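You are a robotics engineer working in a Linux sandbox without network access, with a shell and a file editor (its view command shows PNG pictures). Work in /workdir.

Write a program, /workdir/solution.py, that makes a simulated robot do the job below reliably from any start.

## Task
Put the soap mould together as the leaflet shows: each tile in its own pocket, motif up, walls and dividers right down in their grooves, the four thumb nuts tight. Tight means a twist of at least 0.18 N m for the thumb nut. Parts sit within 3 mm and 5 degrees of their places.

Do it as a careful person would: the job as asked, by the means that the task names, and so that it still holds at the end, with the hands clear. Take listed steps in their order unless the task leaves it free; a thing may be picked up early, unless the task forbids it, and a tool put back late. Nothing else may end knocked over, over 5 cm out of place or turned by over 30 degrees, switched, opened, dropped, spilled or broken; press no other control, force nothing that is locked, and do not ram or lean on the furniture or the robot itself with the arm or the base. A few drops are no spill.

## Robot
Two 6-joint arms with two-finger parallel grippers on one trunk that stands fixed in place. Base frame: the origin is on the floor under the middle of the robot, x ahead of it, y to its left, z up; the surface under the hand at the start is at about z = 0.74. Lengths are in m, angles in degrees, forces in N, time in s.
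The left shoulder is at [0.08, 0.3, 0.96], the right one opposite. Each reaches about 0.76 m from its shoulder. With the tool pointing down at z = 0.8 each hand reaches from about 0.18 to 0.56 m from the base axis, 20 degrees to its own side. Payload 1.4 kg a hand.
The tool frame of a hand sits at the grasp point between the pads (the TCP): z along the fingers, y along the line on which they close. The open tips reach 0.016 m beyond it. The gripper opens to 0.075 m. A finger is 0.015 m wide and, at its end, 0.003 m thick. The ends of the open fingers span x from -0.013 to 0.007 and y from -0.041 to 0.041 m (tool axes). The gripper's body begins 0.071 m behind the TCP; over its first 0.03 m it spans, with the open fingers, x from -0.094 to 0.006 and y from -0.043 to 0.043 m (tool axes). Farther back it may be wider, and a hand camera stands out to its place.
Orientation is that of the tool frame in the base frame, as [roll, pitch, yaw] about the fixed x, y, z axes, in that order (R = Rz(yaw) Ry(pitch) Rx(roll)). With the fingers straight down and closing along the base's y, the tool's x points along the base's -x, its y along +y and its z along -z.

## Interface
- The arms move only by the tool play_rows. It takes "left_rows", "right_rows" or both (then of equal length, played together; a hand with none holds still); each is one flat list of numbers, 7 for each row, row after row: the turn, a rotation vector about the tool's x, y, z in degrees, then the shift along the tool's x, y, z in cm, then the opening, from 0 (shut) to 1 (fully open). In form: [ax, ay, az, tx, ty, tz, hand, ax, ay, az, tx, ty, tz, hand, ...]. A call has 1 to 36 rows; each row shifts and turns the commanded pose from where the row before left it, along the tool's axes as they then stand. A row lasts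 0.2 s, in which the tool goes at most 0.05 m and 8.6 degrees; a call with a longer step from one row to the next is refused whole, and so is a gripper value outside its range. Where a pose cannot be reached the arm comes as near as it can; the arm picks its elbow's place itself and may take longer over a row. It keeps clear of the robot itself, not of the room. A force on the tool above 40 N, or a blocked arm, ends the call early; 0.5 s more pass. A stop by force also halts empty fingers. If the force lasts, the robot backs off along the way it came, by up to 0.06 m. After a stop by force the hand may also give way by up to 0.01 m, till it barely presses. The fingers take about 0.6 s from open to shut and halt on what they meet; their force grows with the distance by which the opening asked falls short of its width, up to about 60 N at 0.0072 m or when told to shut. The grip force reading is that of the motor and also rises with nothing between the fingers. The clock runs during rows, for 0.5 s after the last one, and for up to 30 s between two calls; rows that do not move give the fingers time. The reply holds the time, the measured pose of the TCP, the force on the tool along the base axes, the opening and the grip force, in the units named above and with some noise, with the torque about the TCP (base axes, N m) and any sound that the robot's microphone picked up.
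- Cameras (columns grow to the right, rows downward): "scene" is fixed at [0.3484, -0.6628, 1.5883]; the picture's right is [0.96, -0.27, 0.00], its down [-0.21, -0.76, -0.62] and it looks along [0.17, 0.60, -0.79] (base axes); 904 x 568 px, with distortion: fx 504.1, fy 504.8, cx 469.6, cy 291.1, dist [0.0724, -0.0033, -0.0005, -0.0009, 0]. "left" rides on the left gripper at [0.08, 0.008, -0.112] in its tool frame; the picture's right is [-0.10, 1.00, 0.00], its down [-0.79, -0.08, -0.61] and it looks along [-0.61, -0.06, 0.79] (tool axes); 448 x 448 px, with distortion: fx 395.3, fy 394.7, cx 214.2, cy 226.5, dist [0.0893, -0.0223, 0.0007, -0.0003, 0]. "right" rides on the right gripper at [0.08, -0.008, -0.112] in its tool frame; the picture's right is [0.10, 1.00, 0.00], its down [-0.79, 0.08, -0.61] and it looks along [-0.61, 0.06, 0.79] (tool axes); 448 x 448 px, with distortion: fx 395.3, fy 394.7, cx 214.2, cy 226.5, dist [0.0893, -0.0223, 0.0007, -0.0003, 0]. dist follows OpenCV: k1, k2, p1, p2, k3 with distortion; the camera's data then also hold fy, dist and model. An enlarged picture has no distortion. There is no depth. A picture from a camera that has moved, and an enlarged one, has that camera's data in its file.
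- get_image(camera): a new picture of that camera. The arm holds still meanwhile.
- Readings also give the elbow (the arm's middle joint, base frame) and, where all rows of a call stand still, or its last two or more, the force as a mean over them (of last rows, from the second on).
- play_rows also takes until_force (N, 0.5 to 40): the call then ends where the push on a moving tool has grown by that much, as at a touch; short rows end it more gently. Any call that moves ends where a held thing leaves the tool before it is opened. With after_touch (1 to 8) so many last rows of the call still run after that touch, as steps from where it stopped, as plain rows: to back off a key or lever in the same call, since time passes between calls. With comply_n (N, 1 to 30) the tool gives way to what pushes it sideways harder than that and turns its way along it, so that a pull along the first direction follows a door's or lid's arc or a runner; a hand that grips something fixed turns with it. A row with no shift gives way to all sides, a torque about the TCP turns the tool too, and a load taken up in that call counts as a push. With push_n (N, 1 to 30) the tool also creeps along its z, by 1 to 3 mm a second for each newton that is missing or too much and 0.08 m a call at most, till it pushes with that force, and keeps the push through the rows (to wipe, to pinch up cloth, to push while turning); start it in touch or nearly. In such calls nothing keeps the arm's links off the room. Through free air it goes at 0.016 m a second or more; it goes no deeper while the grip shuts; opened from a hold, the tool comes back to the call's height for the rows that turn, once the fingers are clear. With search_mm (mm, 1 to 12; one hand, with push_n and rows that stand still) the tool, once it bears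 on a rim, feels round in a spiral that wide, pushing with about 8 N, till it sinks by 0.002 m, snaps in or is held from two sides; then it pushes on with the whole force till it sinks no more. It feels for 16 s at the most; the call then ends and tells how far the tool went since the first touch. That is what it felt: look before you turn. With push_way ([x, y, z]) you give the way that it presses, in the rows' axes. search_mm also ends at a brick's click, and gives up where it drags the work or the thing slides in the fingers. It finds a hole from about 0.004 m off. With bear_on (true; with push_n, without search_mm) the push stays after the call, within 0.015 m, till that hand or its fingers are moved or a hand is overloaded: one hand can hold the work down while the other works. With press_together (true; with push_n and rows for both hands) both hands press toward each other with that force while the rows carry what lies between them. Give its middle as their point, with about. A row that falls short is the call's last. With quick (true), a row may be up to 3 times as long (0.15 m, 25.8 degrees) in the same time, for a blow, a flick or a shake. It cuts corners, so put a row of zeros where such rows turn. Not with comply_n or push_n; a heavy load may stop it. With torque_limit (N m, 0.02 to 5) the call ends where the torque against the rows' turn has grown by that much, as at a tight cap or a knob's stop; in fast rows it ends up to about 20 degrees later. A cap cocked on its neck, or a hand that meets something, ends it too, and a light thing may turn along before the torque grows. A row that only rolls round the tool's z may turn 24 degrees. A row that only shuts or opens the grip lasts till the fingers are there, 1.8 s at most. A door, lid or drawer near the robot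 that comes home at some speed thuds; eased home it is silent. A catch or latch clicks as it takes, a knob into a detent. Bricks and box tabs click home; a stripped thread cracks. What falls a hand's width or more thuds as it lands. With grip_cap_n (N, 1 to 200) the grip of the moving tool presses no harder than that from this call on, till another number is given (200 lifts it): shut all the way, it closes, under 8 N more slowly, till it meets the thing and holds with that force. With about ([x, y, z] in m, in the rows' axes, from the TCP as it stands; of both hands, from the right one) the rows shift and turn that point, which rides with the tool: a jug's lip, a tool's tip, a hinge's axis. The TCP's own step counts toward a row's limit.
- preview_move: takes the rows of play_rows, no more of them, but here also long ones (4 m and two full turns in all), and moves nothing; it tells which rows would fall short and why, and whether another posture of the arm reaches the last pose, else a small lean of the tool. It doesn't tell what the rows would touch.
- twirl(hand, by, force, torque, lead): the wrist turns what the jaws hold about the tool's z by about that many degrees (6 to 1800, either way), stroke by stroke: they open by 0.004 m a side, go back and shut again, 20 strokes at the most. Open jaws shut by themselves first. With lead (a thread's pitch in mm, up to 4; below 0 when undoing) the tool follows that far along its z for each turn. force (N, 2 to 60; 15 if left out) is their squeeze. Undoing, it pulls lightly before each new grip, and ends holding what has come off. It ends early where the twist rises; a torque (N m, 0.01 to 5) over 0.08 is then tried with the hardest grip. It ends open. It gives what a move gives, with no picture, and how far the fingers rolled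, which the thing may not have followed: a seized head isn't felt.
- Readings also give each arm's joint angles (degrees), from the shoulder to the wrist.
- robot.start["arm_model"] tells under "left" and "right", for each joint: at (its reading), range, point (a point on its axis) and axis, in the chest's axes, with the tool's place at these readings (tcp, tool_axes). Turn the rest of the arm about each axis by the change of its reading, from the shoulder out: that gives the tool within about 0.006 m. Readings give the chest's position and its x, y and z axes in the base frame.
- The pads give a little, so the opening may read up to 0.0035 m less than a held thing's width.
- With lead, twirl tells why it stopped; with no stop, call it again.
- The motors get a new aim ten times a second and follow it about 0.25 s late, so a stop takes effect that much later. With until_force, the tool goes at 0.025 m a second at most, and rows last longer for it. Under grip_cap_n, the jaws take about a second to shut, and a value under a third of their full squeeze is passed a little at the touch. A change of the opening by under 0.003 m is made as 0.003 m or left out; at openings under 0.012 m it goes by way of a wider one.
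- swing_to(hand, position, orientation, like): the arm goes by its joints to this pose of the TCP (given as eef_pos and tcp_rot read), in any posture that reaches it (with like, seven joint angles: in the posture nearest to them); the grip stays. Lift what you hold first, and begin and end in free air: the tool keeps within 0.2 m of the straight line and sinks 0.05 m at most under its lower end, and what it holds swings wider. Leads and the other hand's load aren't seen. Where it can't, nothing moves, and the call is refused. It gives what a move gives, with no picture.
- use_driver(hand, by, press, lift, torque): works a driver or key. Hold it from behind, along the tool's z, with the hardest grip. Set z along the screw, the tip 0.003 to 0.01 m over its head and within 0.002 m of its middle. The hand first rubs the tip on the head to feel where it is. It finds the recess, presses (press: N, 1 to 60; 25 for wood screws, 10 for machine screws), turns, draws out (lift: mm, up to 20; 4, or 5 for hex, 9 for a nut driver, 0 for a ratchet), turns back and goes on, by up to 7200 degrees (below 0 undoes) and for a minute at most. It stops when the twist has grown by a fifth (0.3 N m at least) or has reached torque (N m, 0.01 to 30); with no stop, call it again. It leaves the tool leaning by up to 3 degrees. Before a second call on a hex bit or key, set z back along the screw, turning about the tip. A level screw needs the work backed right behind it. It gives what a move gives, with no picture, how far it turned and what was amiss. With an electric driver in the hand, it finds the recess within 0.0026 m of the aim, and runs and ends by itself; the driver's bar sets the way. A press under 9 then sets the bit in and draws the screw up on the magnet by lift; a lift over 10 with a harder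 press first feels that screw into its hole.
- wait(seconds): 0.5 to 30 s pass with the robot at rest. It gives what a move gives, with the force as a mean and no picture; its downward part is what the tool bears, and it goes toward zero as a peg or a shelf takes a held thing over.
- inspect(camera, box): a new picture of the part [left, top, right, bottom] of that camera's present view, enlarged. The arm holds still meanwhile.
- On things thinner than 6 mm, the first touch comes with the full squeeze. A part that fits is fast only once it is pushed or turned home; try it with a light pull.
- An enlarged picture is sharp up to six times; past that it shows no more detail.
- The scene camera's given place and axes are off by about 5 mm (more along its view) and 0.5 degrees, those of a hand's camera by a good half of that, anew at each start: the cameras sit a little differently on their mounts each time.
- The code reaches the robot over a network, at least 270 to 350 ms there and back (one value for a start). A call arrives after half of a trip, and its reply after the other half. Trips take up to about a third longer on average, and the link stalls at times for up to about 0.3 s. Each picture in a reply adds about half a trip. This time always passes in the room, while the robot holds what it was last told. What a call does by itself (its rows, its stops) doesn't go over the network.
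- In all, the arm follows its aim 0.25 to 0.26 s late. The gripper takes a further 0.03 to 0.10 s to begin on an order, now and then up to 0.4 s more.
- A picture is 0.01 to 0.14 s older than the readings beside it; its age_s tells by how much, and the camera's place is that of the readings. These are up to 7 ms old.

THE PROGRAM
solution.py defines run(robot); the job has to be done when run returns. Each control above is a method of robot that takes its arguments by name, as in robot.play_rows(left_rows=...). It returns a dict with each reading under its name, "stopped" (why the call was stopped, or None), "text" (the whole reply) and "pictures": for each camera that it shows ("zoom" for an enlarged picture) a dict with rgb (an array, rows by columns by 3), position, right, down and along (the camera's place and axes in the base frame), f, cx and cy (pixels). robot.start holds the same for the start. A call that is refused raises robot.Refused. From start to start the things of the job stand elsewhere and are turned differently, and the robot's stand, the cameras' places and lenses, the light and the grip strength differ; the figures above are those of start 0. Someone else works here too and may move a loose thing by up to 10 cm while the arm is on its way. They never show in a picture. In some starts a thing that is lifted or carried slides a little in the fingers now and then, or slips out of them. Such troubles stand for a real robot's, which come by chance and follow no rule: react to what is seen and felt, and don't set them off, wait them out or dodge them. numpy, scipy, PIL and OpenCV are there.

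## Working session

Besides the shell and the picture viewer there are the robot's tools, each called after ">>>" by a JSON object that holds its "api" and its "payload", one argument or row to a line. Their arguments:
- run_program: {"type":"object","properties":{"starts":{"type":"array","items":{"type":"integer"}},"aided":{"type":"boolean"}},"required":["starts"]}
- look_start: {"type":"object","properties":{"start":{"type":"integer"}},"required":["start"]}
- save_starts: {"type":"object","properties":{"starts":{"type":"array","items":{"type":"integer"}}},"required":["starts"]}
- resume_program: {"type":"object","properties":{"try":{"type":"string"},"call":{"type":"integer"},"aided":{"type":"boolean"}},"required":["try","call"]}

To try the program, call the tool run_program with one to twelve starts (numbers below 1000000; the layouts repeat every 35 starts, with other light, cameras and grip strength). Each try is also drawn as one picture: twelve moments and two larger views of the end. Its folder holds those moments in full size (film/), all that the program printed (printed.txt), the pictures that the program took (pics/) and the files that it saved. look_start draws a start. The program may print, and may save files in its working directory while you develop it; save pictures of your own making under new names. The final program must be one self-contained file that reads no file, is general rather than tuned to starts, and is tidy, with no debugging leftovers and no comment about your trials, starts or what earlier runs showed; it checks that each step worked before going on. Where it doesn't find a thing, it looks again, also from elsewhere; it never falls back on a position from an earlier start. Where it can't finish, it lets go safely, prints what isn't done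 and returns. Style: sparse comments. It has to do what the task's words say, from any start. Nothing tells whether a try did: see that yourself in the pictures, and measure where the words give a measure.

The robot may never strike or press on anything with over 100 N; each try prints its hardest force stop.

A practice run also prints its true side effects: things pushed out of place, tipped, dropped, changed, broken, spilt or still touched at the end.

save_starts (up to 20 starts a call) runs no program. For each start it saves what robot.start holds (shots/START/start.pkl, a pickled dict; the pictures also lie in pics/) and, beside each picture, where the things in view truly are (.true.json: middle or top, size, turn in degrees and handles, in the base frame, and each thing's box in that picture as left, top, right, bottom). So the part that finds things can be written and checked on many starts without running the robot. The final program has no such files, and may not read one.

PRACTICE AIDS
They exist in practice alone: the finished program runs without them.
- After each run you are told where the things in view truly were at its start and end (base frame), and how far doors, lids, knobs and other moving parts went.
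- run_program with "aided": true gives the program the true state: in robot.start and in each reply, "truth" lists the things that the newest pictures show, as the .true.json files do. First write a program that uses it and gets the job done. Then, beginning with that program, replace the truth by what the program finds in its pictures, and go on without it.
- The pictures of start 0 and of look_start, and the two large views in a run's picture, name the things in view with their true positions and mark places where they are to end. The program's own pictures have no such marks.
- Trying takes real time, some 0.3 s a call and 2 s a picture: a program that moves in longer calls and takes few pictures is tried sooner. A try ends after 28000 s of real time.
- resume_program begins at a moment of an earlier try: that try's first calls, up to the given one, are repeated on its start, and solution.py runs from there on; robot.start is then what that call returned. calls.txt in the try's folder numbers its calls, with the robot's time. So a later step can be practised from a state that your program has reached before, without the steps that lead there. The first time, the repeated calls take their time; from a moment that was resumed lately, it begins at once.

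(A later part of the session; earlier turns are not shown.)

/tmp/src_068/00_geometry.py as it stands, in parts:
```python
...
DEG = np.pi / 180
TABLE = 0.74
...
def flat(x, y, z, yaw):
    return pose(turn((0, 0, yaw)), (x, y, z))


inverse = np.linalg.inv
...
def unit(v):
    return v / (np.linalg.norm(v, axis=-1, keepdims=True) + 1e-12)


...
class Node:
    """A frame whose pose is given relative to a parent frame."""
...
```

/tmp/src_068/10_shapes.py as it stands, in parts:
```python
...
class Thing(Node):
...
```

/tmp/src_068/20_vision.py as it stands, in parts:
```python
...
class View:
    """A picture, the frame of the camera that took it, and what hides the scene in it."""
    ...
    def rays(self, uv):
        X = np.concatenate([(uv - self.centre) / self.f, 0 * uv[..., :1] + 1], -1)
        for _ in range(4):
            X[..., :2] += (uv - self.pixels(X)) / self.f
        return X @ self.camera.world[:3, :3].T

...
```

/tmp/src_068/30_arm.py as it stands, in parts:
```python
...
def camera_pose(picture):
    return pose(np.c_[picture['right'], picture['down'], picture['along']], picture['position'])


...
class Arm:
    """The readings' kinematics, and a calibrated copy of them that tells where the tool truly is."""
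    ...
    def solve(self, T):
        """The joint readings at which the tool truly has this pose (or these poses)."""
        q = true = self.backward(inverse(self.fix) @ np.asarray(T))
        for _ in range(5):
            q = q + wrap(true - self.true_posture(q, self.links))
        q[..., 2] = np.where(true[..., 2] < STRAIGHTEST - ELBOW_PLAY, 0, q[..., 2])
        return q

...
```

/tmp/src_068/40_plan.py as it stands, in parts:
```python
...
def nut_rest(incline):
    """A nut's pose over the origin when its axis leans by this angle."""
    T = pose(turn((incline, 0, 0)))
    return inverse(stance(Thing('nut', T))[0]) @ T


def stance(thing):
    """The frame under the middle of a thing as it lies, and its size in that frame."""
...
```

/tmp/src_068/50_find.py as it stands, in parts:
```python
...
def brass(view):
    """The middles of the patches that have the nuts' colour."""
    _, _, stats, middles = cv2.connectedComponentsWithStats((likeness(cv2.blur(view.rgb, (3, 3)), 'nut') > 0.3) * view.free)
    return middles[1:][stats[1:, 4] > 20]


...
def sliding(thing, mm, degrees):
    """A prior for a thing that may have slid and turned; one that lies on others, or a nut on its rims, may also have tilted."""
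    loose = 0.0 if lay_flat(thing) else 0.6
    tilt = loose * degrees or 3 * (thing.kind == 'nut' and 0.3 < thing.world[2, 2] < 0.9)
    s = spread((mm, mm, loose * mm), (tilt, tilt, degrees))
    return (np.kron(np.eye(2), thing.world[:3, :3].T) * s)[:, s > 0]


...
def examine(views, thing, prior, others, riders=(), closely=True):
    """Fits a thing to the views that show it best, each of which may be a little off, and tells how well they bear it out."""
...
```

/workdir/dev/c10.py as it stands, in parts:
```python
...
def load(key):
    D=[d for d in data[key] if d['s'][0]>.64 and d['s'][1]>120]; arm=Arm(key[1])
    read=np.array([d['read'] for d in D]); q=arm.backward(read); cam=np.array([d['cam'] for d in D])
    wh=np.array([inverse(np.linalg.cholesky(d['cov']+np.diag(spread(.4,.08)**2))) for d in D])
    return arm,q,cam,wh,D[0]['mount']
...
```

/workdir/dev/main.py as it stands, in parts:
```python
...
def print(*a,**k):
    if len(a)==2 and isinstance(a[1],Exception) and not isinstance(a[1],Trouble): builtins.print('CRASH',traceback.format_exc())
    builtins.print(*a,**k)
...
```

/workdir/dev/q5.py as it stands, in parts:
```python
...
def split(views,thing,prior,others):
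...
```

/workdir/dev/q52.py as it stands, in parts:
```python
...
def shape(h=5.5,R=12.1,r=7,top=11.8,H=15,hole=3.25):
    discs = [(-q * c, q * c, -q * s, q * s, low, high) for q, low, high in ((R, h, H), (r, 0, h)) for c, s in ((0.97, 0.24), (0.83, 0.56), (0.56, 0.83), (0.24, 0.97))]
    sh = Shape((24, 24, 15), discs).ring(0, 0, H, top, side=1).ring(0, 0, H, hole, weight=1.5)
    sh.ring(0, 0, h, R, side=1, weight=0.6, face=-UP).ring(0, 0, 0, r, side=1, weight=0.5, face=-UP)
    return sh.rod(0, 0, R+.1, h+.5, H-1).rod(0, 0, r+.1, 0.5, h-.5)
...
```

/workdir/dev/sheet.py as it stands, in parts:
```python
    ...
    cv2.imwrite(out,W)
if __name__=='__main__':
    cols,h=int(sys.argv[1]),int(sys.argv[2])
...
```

View /workdir/pics/nuts068b.png

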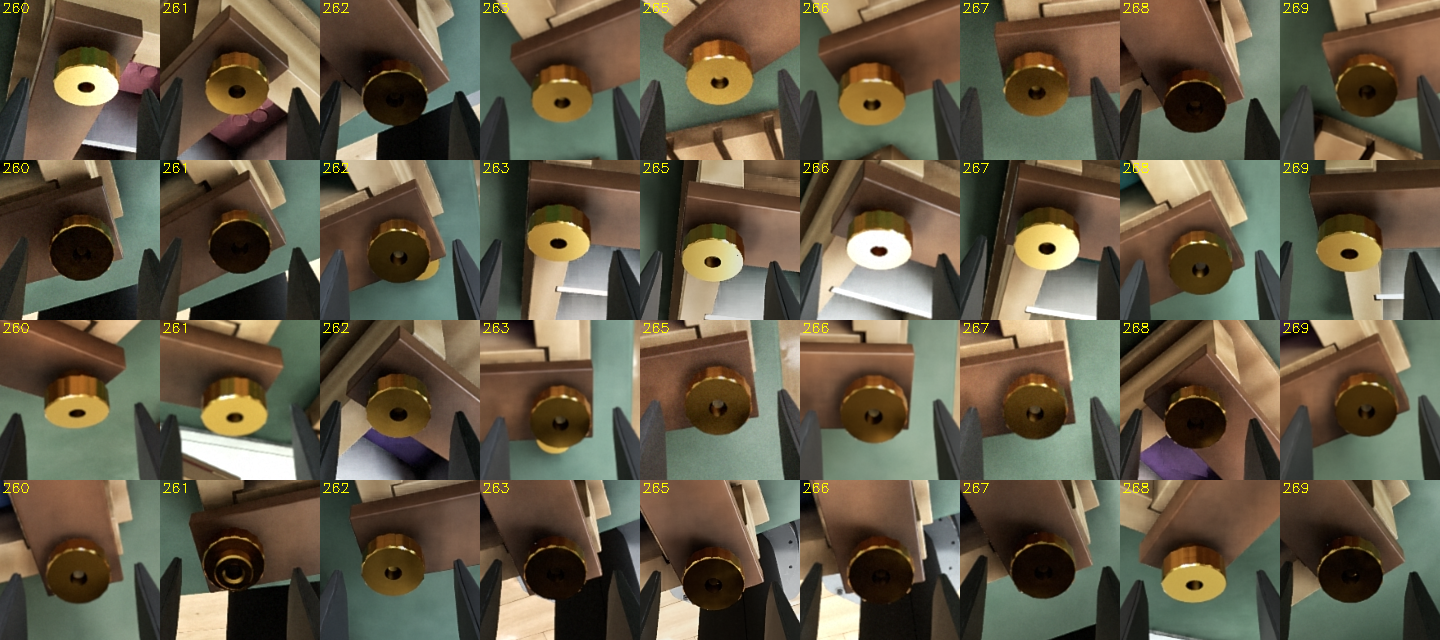

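```bash
cd /workdir && cat dev/sheet.py && cat > dev/where.py <<'EOF'
from core import *
import glob,json,sys
ARMS=[Arm('left'),Arm('right')]
def pics(d): return sorted(glob.glob(f'/workdir/runs/{d}/pics/*.json'),key=lambda f:int(f.split('/')[-1].split('_')[0]))
if __name__=='__main__':
  a,b=map(int,sys.argv[2:4]); prev=None
  for f in pics(sys.argv[1]):
    n=f.split('/')[-1][:-5]
    if a<=int(n.split('_')[0])<=b and 'true' not in n:
        p=json.load(open(f)); T=camera_pose(p)@inverse(ARMS['right' in n].camera.T); s='(%.0f,%.0f,%.0f)'%tuple(T[:3,3]*100)
        print(n[:n.index('_')+2]+(s if prev is None or np.linalg.norm(prev-T[:3,3])>.02 else ''),end=' '); prev=T[:3,3]
EOF
cd dev && python where.py 068_start261 1019 1700
```

```text
import sys,cv2,numpy as np
def sheet(ims,out,cols=3,h=448):
    ims=[cv2.resize(i,(int(i.shape[1]*h/i.shape[0]),h),interpolation=cv2.INTER_AREA if i.shape[0]>h else cv2.INTER_CUBIC) for i in ims]
    w=max(i.shape[1] for i in ims); rows=(len(ims)+cols-1)//cols
    W=np.zeros((rows*h,cols*w,3),np.uint8)
    for k,i in enumerate(ims): W[k//cols*h:k//cols*h+h,k%cols*w:k%cols*w+i.shape[1]]=i
    cv2.imwrite(out,W)
if __name__=='__main__':
    cols,h=int(sys.argv[1]),int(sys.argv[2])
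    ims=[]
    for f in sys.argv[3:]:
        i=cv2.imread(f); cv2.putText(i,f.split('/')[-1][:-4],(4,14),0,.45,(0,255,255)); ims.append(i)
    sheet(ims,'/workdir/pics/s.png',cols,h)
1031_r(26,-22,80) 1033_r 1042_r(51,4,86) 1043_l(37,10,91) 1045_r(51,4,86) 1046_l(37,10,91) 1048_r(51,4,86) 1049_l(37,10,91) 1052_r(51,4,85) 1053_l(37,10,91) 1055_r(51,4,85) 1056_l(37,10,91) 1058_r(52,5,84) 1059_l(37,10,91) 1065_r(51,4,86) 1066_l(39,15,90) 1068_r(50,5,86) 1069_l(39,15,90) 1071_r(51,4,85) 1072_l(39,15,90) 1074_r(51,4,85) 1075_l(39,15,90) 1077_r(51,4,85) 1078_l(39,15,90) 1080_r(51,4,85) 1081_l(39,15,90) 1083_r(51,4,85) 1084_l(39,15,90) 1086_r(51,4,84) 1087_l(39,15,90) 1089_r(51,4,84) 1090_l(39,15,90) 1092_r(51,4,84) 1093_l(39,15,90) 1100_r(50,4,85) 1101_l(30,4,95) 1105_r(47,-23,77) 1112_r(47,-22,79) 1114_r 1117_r(42,-17,102) 1119_r(42,-28,105) 1121_r(46,-20,99) 1123_r(39,-30,89) 1124_z 1126_r(41,-17,90) 1127_z 1129_r(49,-22,92) 1130_z 1132_r(48,-43,79) 1141_r(51,4,87) 1142_l(27,2,94) 1144_r(51,4,87) 1145_l(27,2,94) 1147_r(51,4,86) 1148_l(27,2,94) 1150_r(51,4,85) 1151_l(27,2,94) 1153_r(51,5,85) 1154_l(27,2,94) 1161_r(51,4,86) 1162_l(26,3,94) 1167_r(51,4,86) 1168_l(28,3,94) 1172_r(54,-24,78) 1177_r 1179_r 1187_r(51,4,87) 1188_l(28,4,93) 1190_r(51,4,86) 1191_l(28,4,93) 1193_r(51,4,86) 1194_l(28,4,93) 1196_r(51,4,85) 1197_l(28,4,93) 1199_r(51,4,85) 1200_l(28,4,93) 1202_r(51,5,84) 1203_l(28,4,93) 1205_r(50,4,84) 1206_l(28,4,93) 1210_r(50,4,87) 1211_l(28,4,93) 1214_l(51,5,88) 1219_l(51,5,86) 1224_l 1228_l 1232_l 1236_l 1240_l 1244_l 1248_l 1252_l 1256_l 1260_l 1264_l 1268_l 1272_l 1276_l 1281_l 1285_l 1294_l 1303_l 1312_l 1323_r(47,-22,79) 1332_r(45,-23,78) 1337_r(38,-26,99) 1339_r(45,-22,102) 1341_r(41,-18,108) 1345_l(36,-14,90) 1346_z 1348_l(43,-9,89) 1349_z 1352_r(39,-36,92) 1353_z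 1355_r(45,-22,79) 1363_r(46,-22,78) 1368_r(39,-22,99) 1370_r(42,-25,107) 1372_r(38,-26,103) 1374_r(41,-6,104) 1376_r(36,-20,107) 1378_r(29,-19,104) 1381_l(44,-9,89) 1382_z 1384_l(35,-15,90) 1385_z 1387_l(51,-11,90) 1388_z 1391_r(47,-22,80) 1393_r 1395_r 1404_r(45,-26,78) 1409_r(40,-27,103) 1411_r(35,-26,101) 1413_r(46,-28,101) 1416_l(37,-15,89) 1417_z 1419_l(48,-14,90) 1420_z 1423_r(39,-35,91) 1424_z 1426_r(45,-25,79) 1428_r 1436_r(46,-24,78) 1441_r(44,-27,98) 1443_r(36,-23,106) 1445_r(35,-27,98) 1448_l(41,-11,90) 1449_z 1451_l(52,-9,88) 1452_z 1454_l(37,-15,89) 1455_z 1459_r(46,-23,80) 1461_r 1469_r(45,-23,78) 1474_r(43,-27,101) 1476_r(35,-22,99) 1478_r(37,-24,110) 1481_l(45,-8,89) 1482_z 1484_l(33,-15,91) 1485_z 1487_l(50,-12,90) 1488_z 1491_r(45,-23,79) 1493_r 1501_r(43,-23,77) 1506_r(41,-21,101) 1508_r(43,-24,97) 1510_r(31,-21,99) 1513_l(40,-10,89) 1514_z 1516_l(47,-12,89) 1517_z 1520_l(28,-15,92) 1521_z 1524_r(42,-23,80) 1526_r 1534_r(39,-25,78) 1539_r(34,-28,111) 1541_r(37,-28,99) 1543_r(35,-19,98) 1545_r(56,-21,103) 1547_r(28,-12,101) 1549_r(27,-26,103) 1552_l(37,-11,90) 1553_z 1555_l(27,-14,90) 1556_z 1558_l(43,-15,90) 1559_z 1562_r(39,-24,79) 1564_r 1571_r(38,-29,78) 1575_r 1577_r 1579_r 1589_r(30,3,86) 1590_l(26,21,93) 1592_r(30,3,86) 1593_l(26,21,93) 1595_r(30,3,86) 1596_l(26,21,93) 1598_r(30,3,86) 1599_l(26,21,93) 1601_r(30,3,85) 1602_l(26,21,93) 1605_r(30,3,88) 1606_l(26,21,93) 1609_r(30,3,88) 1613_r(30,3,85) 1617_r 1621_r 1625_r 1629_r 1633_r 1637_r 1641_r 1645_r 1656_r 
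```

```bash
cd /workdir && P=runs/068_start261/pics && python dev/sheet.py 6 240 $P/1031_right.png $P/1055_right.png $P/1059_left.png $P/1101_left.png $P/1105_right.png $P/1112_right.png $P/1124_zoom.png $P/1323_right.png $P/1332_right.png $P/1346_zoom.png $P/1382_zoom.png $P/1417_zoom.png $P/1449_zoom.png $P/1482_zoom.png $P/1514_zoom.png $P/1553_zoom.png $P/1556_zoom.png $P/1559_zoom.png $P/1564_right.png $P/1571_right.png $P/1575_right.png $P/1579_right.png $P/1590_left.png $P/1606_left.png
```

```text
(no output)
```

View /workdir/pics/s.png

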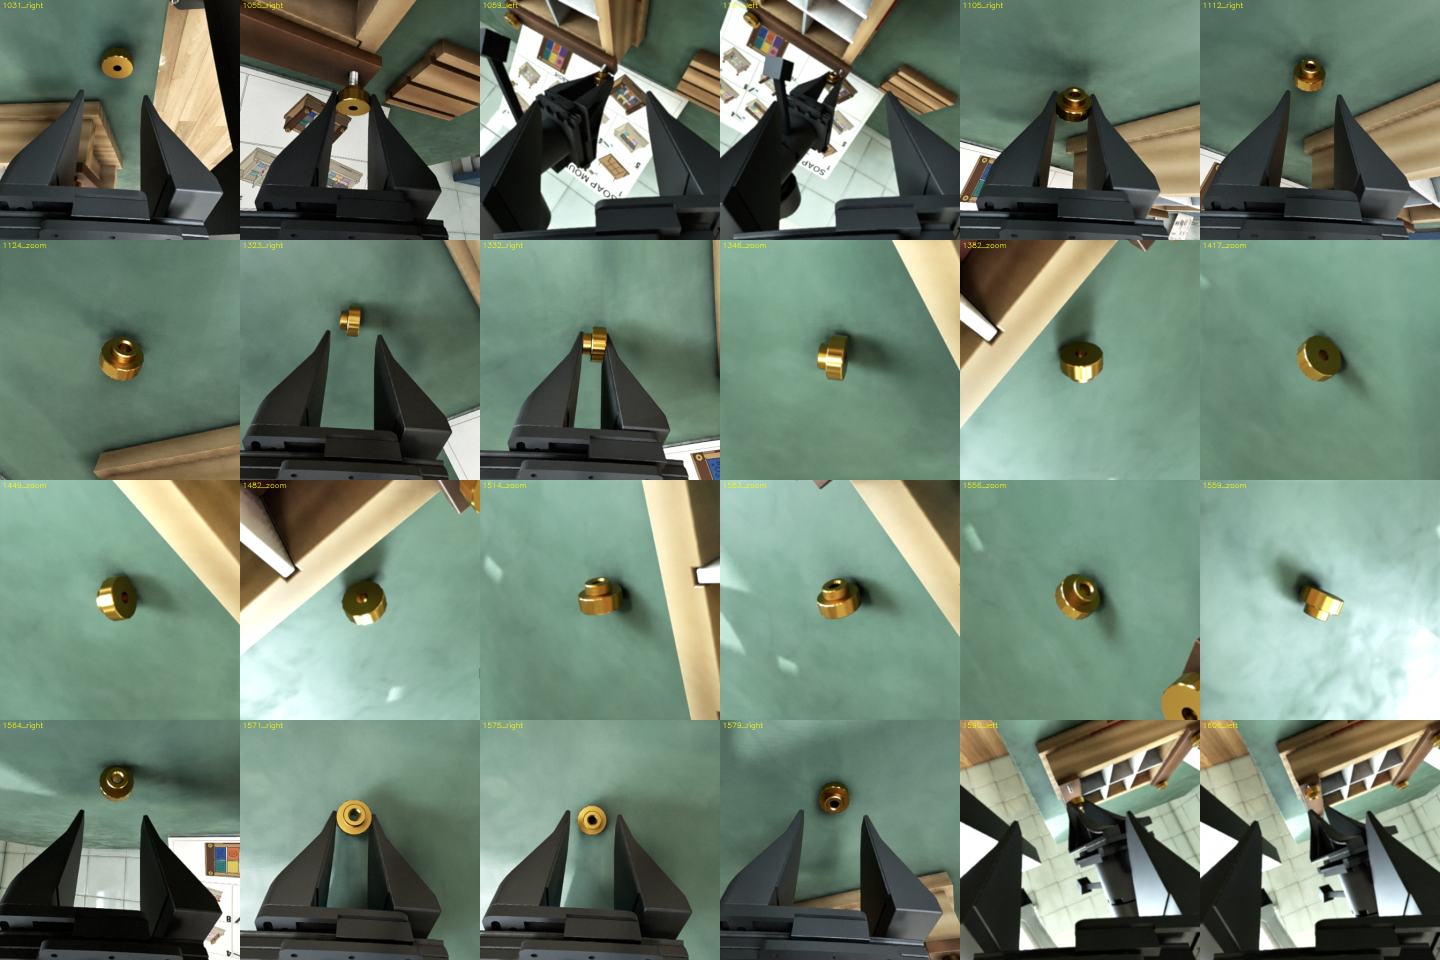

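```bash
cd /workdir && sed -n '1,29p' src/50_find.py && sed -n '/^def sliding/,/^def inner_points/p;/^def tumble/,/^def find_base/p;/^def detect/,$p' src/50_find.py && sed -n '/^def nut_rest/,/^def off_deck/p' src/40_plan.py && grep -n -i "nut" src/10_shapes.py && grep -n "^def \|^class \|    def " src/10_shapes.py src/20_vision.py
```

```text
# ---------------------------------------------------------------- finding things anywhere on the table

# Logarithms of red and of blue over green.
WOOD, DARK_WOOD, WHITE = [(0.11, -0.22)], [(0.32, -0.3)], [(0, -0.02)]
COLOURS = {'base': WOOD, 'long wall': WOOD, 'end wall': WOOD, 'long divider': WHITE, 'cross divider': WHITE,
           'bar': DARK_WOOD, 'rack': DARK_WOOD, 'nut': [(0.24, -0.76)], 'stripe': [(0.75, 0)],
           'tile': [(0.21, 0.07), (0.2, 0.39), (-0.34, 0.25), (-0.74, 0.02), (0.03, -0.45), (0.37, -0.53)]}
CIRCLE = np.array([(np.cos(k), np.sin(k)) for k in np.arange(24) * np.pi / 12])
SLOT_PLAY = spread((3, 0.7, 0), (3, 0, 0))
HUES = {'pink': -15, 'orange': 29, 'yellow': 56, 'teal': 179, 'blue': 208, 'purple': 265}


def likeness(rgb, kind):
    """How well pixels match the colour of a kind of thing, paler or deeper as the light may make it."""
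    tone, palest, match = np.log(rgb + np.float32(8)), np.interp(rgb.max(-1), (200, 255), (0.75, 0.45)), 0
    chroma = tone[..., ::2] - tone[..., 1:2]
    for wanted in np.array(COLOURS[kind], np.float32):
        depth = np.clip(chroma @ wanted / (wanted @ wanted), palest, 1.5)
        miss = ((chroma - depth[..., None] * wanted) ** 2).sum(-1) / (0.2 if kind == 'nut' else 0.1) ** 2
        match = np.maximum(match, 1 / (1 + miss) ** 2)
    return np.where(rgb.min(-1) > 225, np.maximum(match, 0.4), match) * (rgb.max(-1) > 35)


def brass(view):
    """The middles of the patches that have the nuts' colour."""
    _, _, stats, middles = cv2.connectedComponentsWithStats((likeness(cv2.blur(view.rgb, (3, 3)), 'nut') > 0.3) * view.free)
    return middles[1:][stats[1:, 4] > 20]


def sliding(thing, mm, degrees):
    """A prior for a thing that may have slid and turned; one that lies on others, or a nut on its rims, may also have tilted."""
    loose = 0.0 if lay_flat(thing) else 0.6
    tilt = loose * degrees or 3 * (thing.kind == 'nut' and 0.3 < thing.world[2, 2] < 0.9)
    s = spread((mm, mm, loose * mm), (tilt, tilt, degrees))
    return (np.kron(np.eye(2), thing.world[:3, :3].T) * s)[:, s > 0]


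def grounded(thing):
    F = stance(thing)[0]
    return F[2, 3] < TABLE + 0.003 and F[2, 2] > 0.997


def lay_flat(thing):
    """Puts a thing that is all but on the table right on it, and tells whether it is."""
    F = stance(thing)[0]
    if grounded(thing):
        thing.T = flat(*F[:2, 3], TABLE, yaw_of(F)) @ inverse(F) @ thing.T
    return grounded(thing)


def inner_points(thing):
def tumble(views, nut, others, closely=False):
    """Like examine, but tries a nut in all the ways in which it can lie, and distrusts one amid its own colour."""
    F, options = stance(nut)[0], []
    for incline, yaw in [(0, 0), (180, 0), *itertools.product((50, 90), range(0, 360, 30))]:
        nut.T = F @ flat(0, 0, 0, yaw * DEG) @ nut_rest(incline * DEG)
        options.append((examine(views, nut, sliding(nut, 2.5, 8 if incline % 180 else 1), others, closely=closely), nut.T))
    value, nut.T = max(options, key=lambda option: option[0])
    return value - halo(best_views(views, nut), apply(nut.world, NUT_HEAD), others)


def find_base(views, base, riders, known, within=np.inf):
def detect(views, wanted, known, outline, fallen):
    """Moves the wanted things to where the views show them, and gives those that they do show."""
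    found, before = [], {t: t.T for t in wanted}
    for kind in dict.fromkeys(t.kind for t in wanted):
        group, options, rolled = [t for t in wanted if t.kind == kind], [], fallen and kind == 'nut'
        if rolled:
            poses = brass_spots(views, known + found, outline, len(group) + 2)
        else:
            poses = candidates(views, [Rest(kind, (angle, 0, 0)) for angle in (0, 90)[:1 + fallen]], len(group) * (3 + 2 * fallen) + 3)
            poses += tilted_candidates(views, kind, known + found, 3 * len(group) + 3) if fallen else []
        for T in poses:
            trial = Thing(kind, T)
            if rolled or near_table(outline, T[None, :3, 3])[0] and not any(overlap(trial, t, 0.3) for t in known + found):
                prior = sliding(trial, 3 + fallen, 2 + fallen)
                value = tumble(views, trial, known + found) if rolled else examine(views, trial, prior, known + found, closely=False)
                if coloured(views, trial, known + found):
                    options.append((value + 0.05 * grounded(trial), trial))
        for value, trial in sorted(options, key=lambda option: -option[0]):
            if value > 0.5 - 0.14 * rolled and group and possible(trial, known + found):
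                found.append(min(group, key=lambda t: gap(t.T, trial.T)[0]))
                group.remove(found[-1])
                found[-1].T = trial.T
    for thing in list(found):
        others, prior = [t for t in known + found if t is not thing], sliding(thing, 1.5, 1)
        shift_along(best_views(views, thing), thing, others)
        axis = 2 if 'wall' in thing.kind else 0 if fallen and 'divider' in thing.kind else None
        value = examine(views, thing, prior, others) if axis is None else orient(views, thing, prior, others, axis)
        lay_flat(thing)
        if value < (0.56 - 0.13 * fallen if thing.kind == 'nut' else 0.66) or not possible(thing, others):
            found.remove(thing)
            thing.T = before[thing]
        elif 'wall' in thing.kind and not upright(thing) and thing.T[:3, 0] @ before[thing][:3, 0] < 0:
            thing.T = flipped(thing, 1)
    return found
def nut_rest(incline):
    """A nut's pose over the origin when its axis leans by this angle."""
    T = pose(turn((incline, 0, 0)))
    return inverse(stance(Thing('nut', T))[0]) @ T


def stance(thing):
    """The frame under the middle of a thing as it lies, and its size in that frame."""
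    W, size = thing.world, thing.shape.size
    if thing.kind == 'nut':
        heights = W[2, 3] + W[2, 2] * NUT_RIMS[:, 1] + np.outer((-1, 1), NUT_RIMS[:, 0]) * np.hypot(*W[2, :2])
        return flat(*apply(W, NUT_HEAD)[:2], heights.min(), yaw_of(W)), np.r_[size[:2], np.ptp(heights)]
    up = 1 if abs(W[2, 1]) > abs(W[2, 2]) * (2.1 if 'divider' in thing.kind else 1) else 2
    z = W[:3, up] * np.sign(W[2, up])
    return pose(np.c_[W[:3, 0], np.cross(z, W[:3, 0]), z], apply(W, UP * size[2] / 2) - z * size[up] / 2), size[[0, 3 - up, up]]


def upright(thing):
    return thing.world[2, 2] > (0.43 if 'divider' in thing.kind else 0.71)


def propped(thing):
    """Whether a plate stands on its edge and leans on something."""
    return thing.parent is None and not grounded(thing) and stance(thing)[1][2] > 0.03


@functools.lru_cache(maxsize=None)
def grasps_of(kind, height, fallen):
    """Poses of the tool in the frame under a part, and how bad each is."""
    ends = np.arange(SHAPES[kind].size[0] / 2 / MM - 5, GRIPS[kind][1][-1] + 5, -12)[:3 * (fallen and kind != 'nut')]
    places = sorted({side * place for place in (*GRIPS[kind][1], *ends) for side in (1, -1)})
    yaws, tilts = (0, 180), range(-25, 46, 5)
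    if kind == 'nut':
        yaws, tilts = (range(0, 360, 30), range(-40, 46, 5)) if fallen else (range(0, 360, 20), range(-15, 36, 10))
    options = list(itertools.product(yaws, tilts, places))
    depth, scale = 0.006 * (kind == 'nut'), 8 if kind == 'tile' else 25
    poses = [tip_pose(yaw * DEG, tilt * DEG, (place * MM, 0, height * MM), depth) for yaw, tilt, place in options]
    return np.array(poses), np.array([((tilt - 5) / 20) ** 2 + (place / scale) ** 2 for _, tilt, place in options])


def off_deck(poses, margin):
97:NUT_RIMS, NUT_HEAD = np.array([(7, 0), (12.1, 5.5), (12.1, 15)]) * MM, UP * 10.2 * MM
125:def nut_shape():
156:    'nut': nut_shape(),
src/10_shapes.py:3:class Shape:
src/10_shapes.py:6:    def __init__(self, size, boxes):
src/10_shapes.py:13:    def add(self, p, tangent, n1, n2, w1, w2, weight, margin, step=0.5):
src/10_shapes.py:19:    def edge(self, a, b, n1, n2, w1, w2, weight=1.0):
src/10_shapes.py:26:    def prism(self, outline, low, high, axes=np.eye(3), hollow=False, lower=0.6):
src/10_shapes.py:42:    def ring(self, x, y, z, radius, side=0, weight=1.0, face=UP):
src/10_shapes.py:48:    def rod(self, x, y, radius, low, high):
src/10_shapes.py:52:    def samples(self, eye):
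src/10_shapes.py:64:def rectangle(width, depth, x=0.0, y=0.0):
src/10_shapes.py:68:def notched(length, low, high, notches):
src/10_shapes.py:79:def block(x, y, z):
src/10_shapes.py:83:def wall(length, thickness, grooves):
src/10_shapes.py:88:def divider(length, slots, from_above):
src/10_shapes.py:103:def base_shape():
src/10_shapes.py:119:def rack_shape():
src/10_shapes.py:125:def nut_shape():
src/10_shapes.py:133:def open_fingers_shape():
src/10_shapes.py:168:class Thing(Node):
src/10_shapes.py:169:    def __init__(self, kind, T, name=None, parent=None):
src/10_shapes.py:174:    def become(self, kind, name=None):
src/10_shapes.py:181:def blocked(eye, points, boxes):
src/20_vision.py:9:def corners(box):
src/20_vision.py:13:class View:
src/20_vision.py:16:    def __init__(self, picture, camera, screens=(), doubt=spread(1.3, 0.22)):
src/20_vision.py:27:    def frozen(self):
src/20_vision.py:31:    def pixels(self, X):
src/20_vision.py:39:    def project(self, points):
src/20_vision.py:42:    def rays(self, uv):
src/20_vision.py:48:    def on_plane(self, uv, height):
src/20_vision.py:52:    def nearest(self, uv):
src/20_vision.py:56:    def inside(self, uv, border=3):
src/20_vision.py:60:    def lines(self):
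src/20_vision.py:67:    def trace(self, chains, blur):
src/20_vision.py:74:    def mask_gripper(self, opening, margin=1.2 * MM):
src/20_vision.py:88:    def edge_maps(self, blur):
src/20_vision.py:103:class Edges:
src/20_vision.py:106:    def __init__(self, view, things, others, spacing):
src/20_vision.py:139:    def locate(self, priors):
src/20_vision.py:161:    def score(self, steps, blur):
src/20_vision.py:170:    def measure(self, reach):
src/20_vision.py:186:class Fit:
src/20_vision.py:189:    def __init__(self, views, things, priors, others=(), spacing=5.0):
src/20_vision.py:199:    def put(self, x):
src/20_vision.py:204:    def undo(self):
src/20_vision.py:207:    def collect(self, things=None, views=None):
src/20_vision.py:211:    def search(self, nodes=None, things=None, count=4000):
src/20_vision.py:241:    def refine(self, reaches=(3.0, 2.0, 1.5)):
src/20_vision.py:258:    def support(self, *things, view=None):
src/20_vision.py:267:    def error(self, node):
```

```bash
cd /workdir && sed -n '42,62p;125,132p' src/10_shapes.py && sed -n '/^def brass_spots/,/^def sliding/p' src/50_find.py && cd dev && cat > q67.py <<'EOF'
from where import *
import time
def load(f):
    p=json.load(open(f)); p['rgb']=cv2.imread(f[:-4]+'png')[...,::-1].copy(); return View(p,Node(camera_pose(p)))
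def triples(d):
    z=[f for f in pics(d) if 'zoom.json' in f and int(f.split('/')[-1].split('_')[0])>30]
    return [z[i:i+3] for i in range(0,len(z)-2,3)]
def middle(views):
    A=0;b=0
    for v in views:
        m=brass(v); uv=m[np.linalg.norm(m-v.size/2,axis=1).argmin()]; r=unit(v.rays(uv[None])[0]); P=np.eye(3)-np.outer(r,r); A=A+P; b=b+P@v.camera.T[:3,3]
    return np.linalg.solve(A,b)
def att(T): return '%3.0f/%4.0f'%(np.arccos(np.clip(T[2,2],-1,1))/DEG,np.arctan2(T[1,2],T[0,2])/DEG)
if __name__=='__main__':
  print({d.split('/')[-1]:len(triples(d.split('/')[-1])) for d in glob.glob('/workdir/runs/06[4-9]*')})
  for fs in triples('068_start261'):
    views=list(map(load,fs)); m=middle(views); nut=Thing('nut',flat(*m[:2],TABLE,0)); F=stance(nut)[0]; o=[]
    for incline, yaw in [(0, 0), (180, 0), *itertools.product((50, 90), range(0, 360, 30))]:
        nut.T = F @ flat(0, 0, 0, yaw * DEG) @ nut_rest(incline * DEG)
        o.append((examine(views, nut, sliding(nut, 2.5, 8 if incline % 180 else 1), [], closely=True), nut.T))
    o.sort(key=lambda x:-x[0]); print(fs[0][-14:-10],m.round(3),' | '.join('%.2f %s'%(v,att(T)) for v,T in o[:6]))
EOF
time python q67.py; cd ..; P=runs/068_start261/pics; python - <<'EOF'
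import cv2,numpy as np,glob
z=sorted([f for f in glob.glob('/workdir/runs/068_start261/pics/1*_zoom.png')])
ims=[cv2.imread(f) for f in z]; print(ims[0].shape)
h=ims[0].shape[0]; ims=[cv2.resize(i[h//2-h//6:h//2+h//6,h//2-h//6:h//2+h//6],(170,170)) for i in ims]
cv2.imwrite('/workdir/pics/s.png',np.hstack([np.vstack(ims[i:i+3]) for i in range(0,len(ims),3)]))
EOF
```

```text
    def ring(self, x, y, z, radius, side=0, weight=1.0, face=UP):
        a = np.arange(0, 2 * np.pi, 0.4 / radius)
        out = np.c_[np.cos(a), np.sin(a), 0 * a]
        self.add((x, y, z) + radius * out, np.cross(UP, out), face, out * side if side else face, 99, 99, weight, 99 + a, 0.4)
        return self

    def rod(self, x, y, radius, low, high):
        self.rods.append(np.array([x, y, radius, low, high]) * MM)
        return self

    def samples(self, eye):
        rows = [self.points]
        for x, y, radius, low, high in self.rods:
            z = np.arange(low, high, 0.5 * MM)
            away = np.array([x, y, 0]) - eye * (1, 1, 0)
            for side in unit(np.cross(UP, away)) * [[1], [-1]]:
                row = np.tile(np.r_[(x, y, 0) + radius * side, UP, side, side, 1, 1, 0.7, 1, 0, 0.5 * MM], (len(z), 1))
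                row[:, 2], row[:, 16] = z, np.arange(len(z)) * 0.618034 % 1
                rows.append(row)
        return np.vstack(rows)

def nut_shape():
    discs = [(-r * c, r * c, -r * s, r * s, low, high) for r, low, high in ((12.1, 6.3, 14.8), (7, 0, 6.3))
             for c, s in ((0.97, 0.24), (0.83, 0.56), (0.56, 0.83), (0.24, 0.97))]
    shape = Shape((24, 24, 15), discs).ring(0, 0, 14.8, 11.8, side=1).ring(0, 0, 14.8, 3.25, weight=1.5)
    shape.ring(0, 0, 6.3, 12.1, side=1, weight=0.6, face=-UP).ring(0, 0, 0, 7, side=1, weight=0.5, face=-UP)
    return shape.rod(0, 0, 12.2, 6.8, 14).rod(0, 0, 7.1, 0.5, 5.7)


def brass_spots(views, known, outline, count):
    """Poses on the table or on other things at which the nuts' colour stands out most in the views."""
    spots = np.vstack([np.c_[view.on_plane(middles, z + 0.011), np.full(len(middles), z)]
                       for view in views for middles in [brass(view)] for z in TABLE + np.arange(0, 0.085, 0.004)])
    spots = spots[((spots[:, 2] == TABLE) | (room_at(spots - UP * 0.003, known) < 0)) & (room_at(spots + UP * 0.01, known) > 0.006)]
    spots = spots[near_table(outline, spots)]
    for nut in [t for t in known if t.kind == 'nut']:
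        spots = spots[np.linalg.norm(spots[:, :2] - nut.world[:2, 3], axis=1) > 0.015]
    ball, best = np.vstack([np.eye(3), -np.eye(3)]) * 0.005 + UP * 0.011, []
    found = [(value - halo(views, spot + UP * 0.011, known), spot) for spot in spots if (value := shade(views, spot + ball, 'nut', known)) > 0.2]
    for value, spot in sorted(found, key=lambda option: -option[0]):
        if value > 0.15 and len(best) < count and all(gap(T, shift(*spot))[0] > 0.02 for T in best):
            best.append(shift(*spot))
    return best


def sliding(thing, mm, degrees):
{'065_start255': 5, '068_start264': 0, '065_start259': 0, '065_start256': 0, '064_start241': 0, '065_start251': 1, '065_start253': 0, '068_start263': 0, '068_start260': 0, '065_start254': 1, '068_start261': 8, '067_start255': 0, '068_start269': 0, '066_start256': 0, '065_start250': 0, '068_start268': 0, '065_start258': 0, '068_start262': 1, '068_start265': 0, '065_start252': 1, '068_start266': 1, '068_start267': 0, '065_start257': 0}
1124 [ 0.471 -0.214  0.76 ] 0.64  90/  48 | 0.64  90/  50 | 0.60  90/-132 | 0.56  90/-131 | 0.34  90/ 140 | 0.30  48/-133
1346 [ 0.454 -0.208  0.756] 0.60  90/  69 | 0.43  90/-111 | 0.38  90/  76 | 0.33  52/-133 | 0.30  90/-102 | 0.29  48/  94
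1382 [ 0.469 -0.209  0.747] 0.57  90/  62 | 0.40  90/-121 | 0.28  49/-119 | 0.28  47/ 112 | 0.28  55/  93 | 0.28 180/ -90
1417 [ 0.455 -0.243  0.753] 0.65  90/ 136 | 0.63  90/ 136 | 0.48  90/ -43 | 0.43  90/ -44 | 0.32   0/   0 | 0.29 180/ -90
1449 [ 0.462 -0.227  0.75 ] 0.71  90/  82 | 0.70  90/  82 | 0.46  90/ -98 | 0.29  50/ 116 | 0.29  58/-115 | 0.28  90/ -59
1482 [ 0.45  -0.209  0.75 ] 0.72  90/  82 | 0.42  90/ -95 | 0.33  48/  84 | 0.32 180/ -90 | 0.32  90/  70 | 0.31  90/-104
1514 [ 0.424 -0.22   0.759] 0.56  90/   1 | 0.43  90/-177 | 0.30  47/ 161 | 0.29  48/ 164 | 0.26  53/  24 | 0.25  51/   0
1553 [ 0.389 -0.232  0.757] 0.54  90/ -21 | 0.46  90/ -17 | 0.42  90/ 159 | 0.42  90/ 161 | 0.33  46/ 156 | 0.33  46/ 151
(448, 448, 3)
real	0m34.422s
user	0m56.822s
sys	0m0.200s
```

View /workdir/pics/s.png

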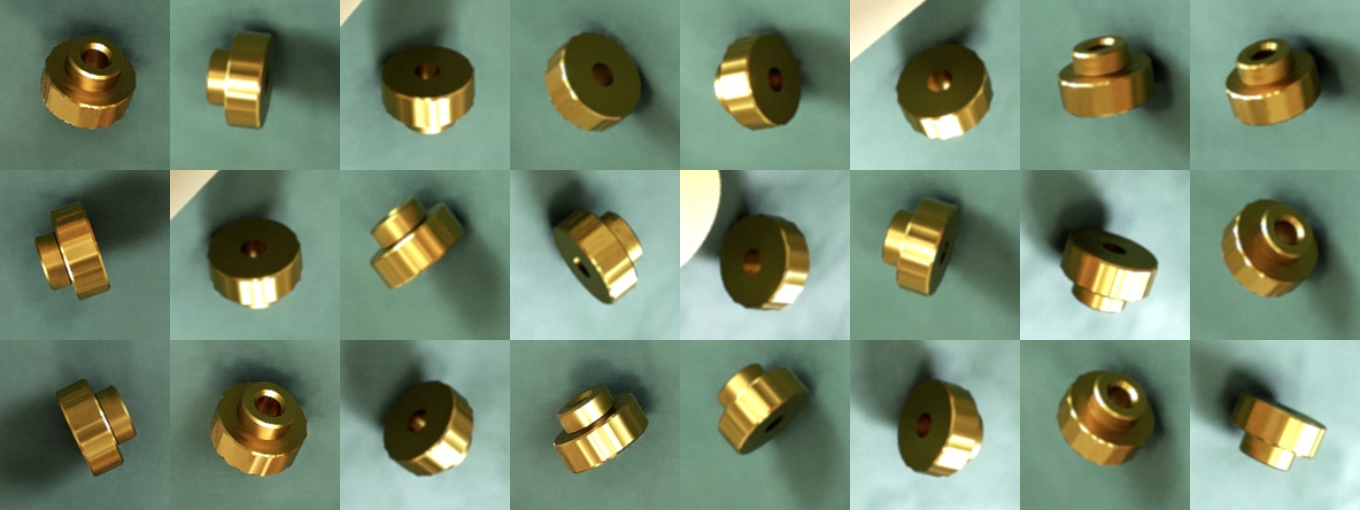

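```bash
cd /workdir && printf 'def run(robot):\n    pass\n' > solution.py
```

```text
(no output)
```

>>> {"api": "resume_program", "payload": {
  "try": "068_start264",
  "call": 1
}}

```text
start 264: the program ran to its end; ended at 1 s after 0 calls; force stops 0; side effects: none; picture: runs/069_start264/film.png
truly, at the start (base frame, m): mould base middle [0.688, -0.014, 0.786], turned 94.0 degrees; pink motif tile middle [0.564, -0.371, 0.747], turned -91.0 degrees; yellow motif tile middle [0.406, -0.466, 0.747], turned 58.0 degrees; teal motif tile middle [0.56, -0.248, 0.747], turned -47.0 degrees; purple motif tile middle [0.409, -0.23, 0.747], turned 90.0 degrees; orange motif tile middle [0.636, -0.499, 0.747], turned 19.0 degrees; blue motif tile middle [0.465, -0.379, 0.747], turned -95.0 degrees; long wall middle [0.379, 0.347, 0.765], turned 81.0 degrees; end wall middle [0.497, 0.22, 0.765], turned 96.0 degrees; cross divider middle [0.634, 0.262, 0.771], turned -72.0 degrees; clamp bar middle [0.485, -0.058, 0.745], turned 104.0 degrees; long wall middle [0.446, 0.255, 0.765], turned 87.0 degrees; end wall middle [0.539, 0.264, 0.765], turned -89.0 degrees; cross divider middle [0.672, 0.274, 0.771], turned -72.0 degrees; clamp bar middle [0.778, -0.38, 0.745], turned -127.0 degrees; long divider middle [0.596, 0.249, 0.771], turned -72.0 degrees
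truly, at the end (base frame, m): mould base middle [0.688, -0.014, 0.786], turned 94.0 degrees; pink motif tile middle [0.564, -0.371, 0.747], turned -91.0 degrees; yellow motif tile middle [0.406, -0.466, 0.747], turned 58.0 degrees; teal motif tile middle [0.56, -0.248, 0.747], turned -47.0 degrees; purple motif tile middle [0.409, -0.23, 0.747], turned 90.0 degrees; orange motif tile middle [0.636, -0.499, 0.747], turned 19.0 degrees; blue motif tile middle [0.465, -0.379, 0.747], turned -95.0 degrees; long wall middle [0.379, 0.347, 0.765], turned 81.0 degrees; end wall middle [0.497, 0.22, 0.765], turned 96.0 degrees; cross divider middle [0.634, 0.262, 0.771], turned -72.0 degrees; clamp bar middle [0.485, -0.058, 0.745], turned 104.0 degrees; long wall middle [0.446, 0.255, 0.765], turned 87.0 degrees; end wall middle [0.539, 0.264, 0.765], turned -89.0 degrees; cross divider middle [0.672, 0.274, 0.771], turned -72.0 degrees; clamp bar middle [0.778, -0.38, 0.745], turned -127.0 degrees; long divider middle [0.596, 0.249, 0.771], turned -72.0 degrees
```

```bash
cd /workdir && cp /tmp/solution_068.py solution.py && sed -n '/^def strain/,/^def handover/p;/^def awkwardness/,/^def trouble_of/p;/^def free_places/,/^def touching/p' src/40_plan.py && cat dev/fall.py
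```

```text
def strain(arm, poses, rise, slack=0.0):
    """How awkward it is for the arm to be at these poses and that much above them."""
    q = arm.solve(np.array([poses, raised(poses, rise)]))
    ease = arm.ease(q).min(0)
    good = (ease > -slack) & off_deck(poses, -0.1 * slack) & off_deck(arm.forward(q[0]), -0.004 - 0.1 * slack)
    stretch = np.maximum(STRAIGHTEST + 14 * DEG - q[..., 2].min(0), 0) / (4.5 * DEG)
    return np.where(good, (np.maximum(20 * DEG - ease, 0) / (10 * DEG)) ** 2 + stretch ** 2 + ((q[0, ..., 4] - np.pi / 2) / 0.9) ** 2, np.inf)


def whim(part, count=None):
    """Random costs that vary the ways to handle a part after several attempts."""
    return RNG.random(count) * np.clip(part.handled - 2, 0, 4)


def leaning(W, grasps, lean):
    """Grasps turned about a part's length, round a point near the fingertips."""
    turned = pose(turn((lean, 0, 0))) @ grasps
    turned[..., 3] += (grasps - turned) @ (0, 0, 0.007, 1)
    return W @ turned


class Plan:
    def __init__(self, arm, part, attitude, grasp, lean, width, opening, goal, least, cost):
        self.arm, self.part, self.attitude, self.grasp, self.lean = arm, part, attitude, grasp, lean
        self.width, self.opening, self.goal, self.least, self.cost = width, opening, goal, least, cost

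    def pick(self):
        return leaning(self.part.world, self.grasp, self.lean)


def plans(arm, part, things, goals=None, entry=0.0, at=None, offered=False):
    """Ways to take a part, where it lies or as it is offered upright, and to put it at one of the goals; the likeliest first."""
    lying = Thing(part.kind, np.eye(4) if offered else part.world if at is None else at)
    F, (_, width, height) = stance(lying)
    tips, _, most = GRIPS[part.kind]
    if not upright(lying):
        tips, most = np.interp(height / MM, *(((15, 20), (1.2, 5)) if part.kind == 'nut' else ((5, 18, 50), (1, 6, 33)))), 0
    leans, easy_lean, widening = np.arange(-most, most + 1, 4) * DEG if not offered else np.zeros(1), 7 * DEG, 0.02
    righting = not offered and at is None and propped(part)
    if righting:
        tips, leans, easy_lean, widening = 26, np.linspace(0, np.arctan2(-F[2, 1], F[2, 2]), 6), 25 * DEG, 0.028
    grasps, cost = grasps_of(part.kind, round(tips, 1), not upright(lying) or lying.world[2, 2] < 0.98)
    grasps = inverse(lying.world) @ F @ grasps
    widths = np.where((abs(grasps[:, 2, 1]) > 0.5) & (part.kind == 'nut'), part.shape.size[2], width)
    cost = np.where(abs(grasps[:, 2, 1] * grasps[:, :2, 1].T).max(0) > 0.15, np.inf, cost + whim(part, len(cost)))
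    others = [t for t in things if t is not part]
    poses = np.array([leaning(lying.world, grasps, lean) for lean in leans])
    total = (cost + (leans[:, None] / easy_lean) ** 2 + (0 if offered else strain(arm, poses, HOVER)))[None]
    if goals is not None and total.min() < np.inf:
        ends = np.array(goals)[:, None] @ grasps
        fair, further = (abs(ends[..., 2, 1]) < 0.15) & (ends[..., 2, 2] < -0.66), np.full(ends.shape[:2], np.inf)
        further[fair] = strain(arm, ends[fair], entry + 0.008)
        total = total + further[:, None]

    @functools.lru_cache(maxsize=None)
    def take(l, g):
        options = []
        for spare in np.array([0.018, 0.011, 0.006]) if not offered else ():
            opening = min(widths[g] + spare + widening * abs(leans[l]), WIDEST)
            cloud = hand_points(opening)
            if clearance(poses[l, g], hand_points(opening + 0.02), [lying], table=False) < 0.001:
                break
            if clearance(poses[l, g], cloud, []) > 0:
                end = about(F[:3, 3], F[:3, 0] * leans[l]) @ lying.world @ grasps[g]
                stages = [poses[l, g]] + (line(poses[l, g], end, 0.007) if righting else [])
                options.append((min(*(clearance(T, cloud, others, table=False) for T in stages), spare / 2 - 0.0005), opening))
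                if options[-1][0] > 0.005:
                    break
        return (1, min(widths[g] + 0.022, WIDEST)) if offered else max(options, default=(-1, 0))

    @functools.lru_cache(maxsize=None)
    def give(k, g):
        cloud = hand_points(widths[g] + 0.003)
        return 1 if goals is None else clearance(ends[k, g], cloud, others, table=False) * (clearance(ends[k, g], cloud, []) > -0.0005)

    for k, l, g in zip(*np.unravel_index(np.argsort(total, None)[:np.isfinite(total).sum()], total.shape)):
        room, opening = take(l, g)
        if room > 0.0003 and give(k, g) > 0:
            crowding = (max(0.005 - room, 0) / 0.002) ** 2 + (max(0.003 - give(k, g), 0) / 0.0015) ** 2
            yield Plan(arm, part, lying.world[:3, :3], grasps[g], leans[l], widths[g], opening, goals and goals[k],
                       total[k, l, g], total[k, l, g] + crowding)
        if take.cache_info().misses + give.cache_info().misses > 1200:
            return


def plan(*arguments, **options):
    """The best of those ways, or None."""
    best = None
    for way in plans(*arguments, **options):
        if best and way.least > best.cost - 0.3:
            break
        best = way if not best or way.cost < best.cost else best
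    return best


def handover(giver, taker, part, things, goals, entry):
def awkwardness(arms, kind, spots, yaws, limit=0.48):
    """How hard it is to reach a part at these places: the tool can lean out along the part, but not across it."""
    out = np.array([spots - complex(*arm.foot[:2]) for arm in arms])
    gain = 0.035 if kind == 'nut' else 0.14 * abs(np.cos(np.angle(out) - yaws)) ** 1.3
    return (np.maximum((abs(out) - gain).min(0) - limit, 0) / 0.012) ** 2 + (np.maximum(0.3 - spots.real, 0) / 0.015) ** 2


def trouble_of_moving(things):
def free_places(part, things, outline, cost_of, cost_of_turning=0.4):
    """Poses on the table for a part as it lies, with room round them; the cheapest first."""
    F, size = stance(part)
    spots, yaws = RNG.uniform((0.25, -0.58), (0.58, 0.58), (3000, 2)) @ (1, 1j), RNG.uniform(-np.pi, np.pi, 3000)
    cost = cost_of(spots, yaws) + abs(spots - planar(F)[0]) / 0.15 + (np.maximum(0.34 - spots.real, 0) / 0.03) ** 2
    cost += cost_of_turning * wrap(yaws - yaw_of(F)) ** 2
    cost += (np.maximum(overhang(outline, size, spots, yaws) - 0.005, 0) / 0.004) ** 2
    others = [t for t in things if t is not part]
    wanted = np.array([0.06 if t.kind == 'base' else 0.04 if stance(t)[1][2] > 0.03 else 0.025 for t in others])[:, None]
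    room = gaps(size, spots, yaws, others)
    cost += np.where(room.min(0) > 0.012, ((np.maximum(1 - room / wanted, 0) / 0.2) ** 2).max(0), np.inf)
    return [flat(spots[i].real, spots[i].imag, TABLE, yaws[i]) @ inverse(F) @ part.world for i in np.argsort(cost)[:40] if cost[i] < 50]


def touching(arm, points, count):
# Monte-Carlo test of the planner: one part lies at a random place and attitude. usage: fall.py kind seed count
from ck import *
import core,mock,glob,collections
kind,seed,count=sys.argv[1],int(sys.argv[2]),int(sys.argv[3])
rng=np.random.default_rng(seed)
class M(Job): pass
for k,v in vars(mock.Mock).items():
    if callable(v): setattr(M,k,v)
def put_down(s,arm,goal,blindly=False):
    p=arm.held; arm.held=None; p.parent=None; p.T=goal
    if p.kind=='nut':
        inc=np.arccos(np.clip(goal[2,2],-1,1))/DEG; ax=goal[:3,2]
        F=flat(*stance(p)[0][:2,3],TABLE,np.arctan2(ax[0],-ax[1]))
        p.T=F@nut_rest(DEG*(0 if inc<30 else 50 if inc<70 else 90 if inc<112 else 180))
        s.log.append(f'PUT{inc:.0f}{xy(goal)}:{s.c:.0f}')
    else: s.log.append(f'PUT {p.name}{xy(goal)}:{s.c:.0f}')
M.put_down=put_down
def drag_base(s,target):
    height=max([0.062]+[t.T[2,3]+t.shape.size[2]+0.002 for t in s.riders(s.base) if t.kind!='nut'])
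    for (nuts,opening),share in itertools.product(((False,0.026),(True,0.042)),(1,.6,.3)):
        goal=between(s.base.world,target,share); studs=[np.r_[sl.poses[0][:2,3],height] for sl in s.steps[-1] if nuts or not sl.part]
        if base_drag(s.rig.arms,s.base,goal,studs,opening,s.around(s.base,*s.riders(s.base))):
            s.log.append(f'BASE>{xy(goal)}'); s.base.T=goal; return
    s.log.append('nodrag')
M.drag_base=drag_base
states=[]
for d in sorted(glob.glob('/workdir/runs/06[35]_start2*')):
    best=None
    for l in open(d+'/printed.txt'):
        if '> pick' in l and (' '+kind+'(' in l or kind=='tile' and ' blue(' in l): best=int(l[1:].split()[0])
    fs=[f for f in glob.glob(d+'/ck/*.pkl') if best and int(f.split('/')[-1][:-4])<=best]
    if fs and '241' not in d and '247' not in d: states.append(max(fs,key=lambda f:int(f.split('/')[-1][:-4])))
tally=collections.Counter()
for n in range(count):
    f=states[rng.integers(len(states))]; j=restore(f,None); j.__class__=M; j.log=[]
    due=j.due(); c=[t for t in j.loose() if t.kind==kind and any(s.name==t.name for s in due)]
    if not c or any(a.held for a in j.rig.arms): continue
    p=c[0]; p.parent=None; p.fallen=False; p.handled=1; home=planar(p.world)[0] if 'divider' not in kind else planar(j.rack.world)[0]
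    while True:
        spot=home+(planar(j.base.world)[0]-home)*rng.random()+complex(*rng.normal(size=2))*(0.07 if kind=='nut' else 0.04)
        inc=rng.choice((0,50,50,90,180)) if kind=='nut' else rng.choice((0,90,-90)) if 'wall' in kind else rng.choice((90,-90)) if 'div' in kind else 0
        T=pose(turn((inc*DEG,0,0))); p.T=flat(spot.real,spot.imag,TABLE,rng.uniform(-3.14,3.14))@inverse(stance(Thing(kind,T))[0])@T
        F,size=stance(p)
        if footprint(p).real.min()>max(j.outline.real.min()-.02,.19) and gaps(size,np.array([spot]),yaw_of(F),[t for t in j.around(p) if t.parent is None]).min()>0.001: break
    start=xy(p.world); room=gaps(size,np.array([spot]),yaw_of(F),[j.base])[0,0]; bad=0; ok='LOOP'; t0=time.time()
    for i in range(40):
        try:
            if p.parent is j.base or not j.advance(): ok='OK'; break
        except Exception as e:
            bad+=1; j.log.append('!'+str(e)[:12])
            if bad>3: ok='FAIL'; break
    tally[ok]+=1
    if ok!='OK' or os.environ.get('V'): print(ok,f[14:-4].replace('/ck',''),inc,start,'room %.0f'%(room*1e3),'base',xy(j.base.T),' '.join(j.log)[:int(os.environ.get('W',110))],'%.0fs'%(time.time()-t0),flush=True)
print(kind,dict(tally))
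```

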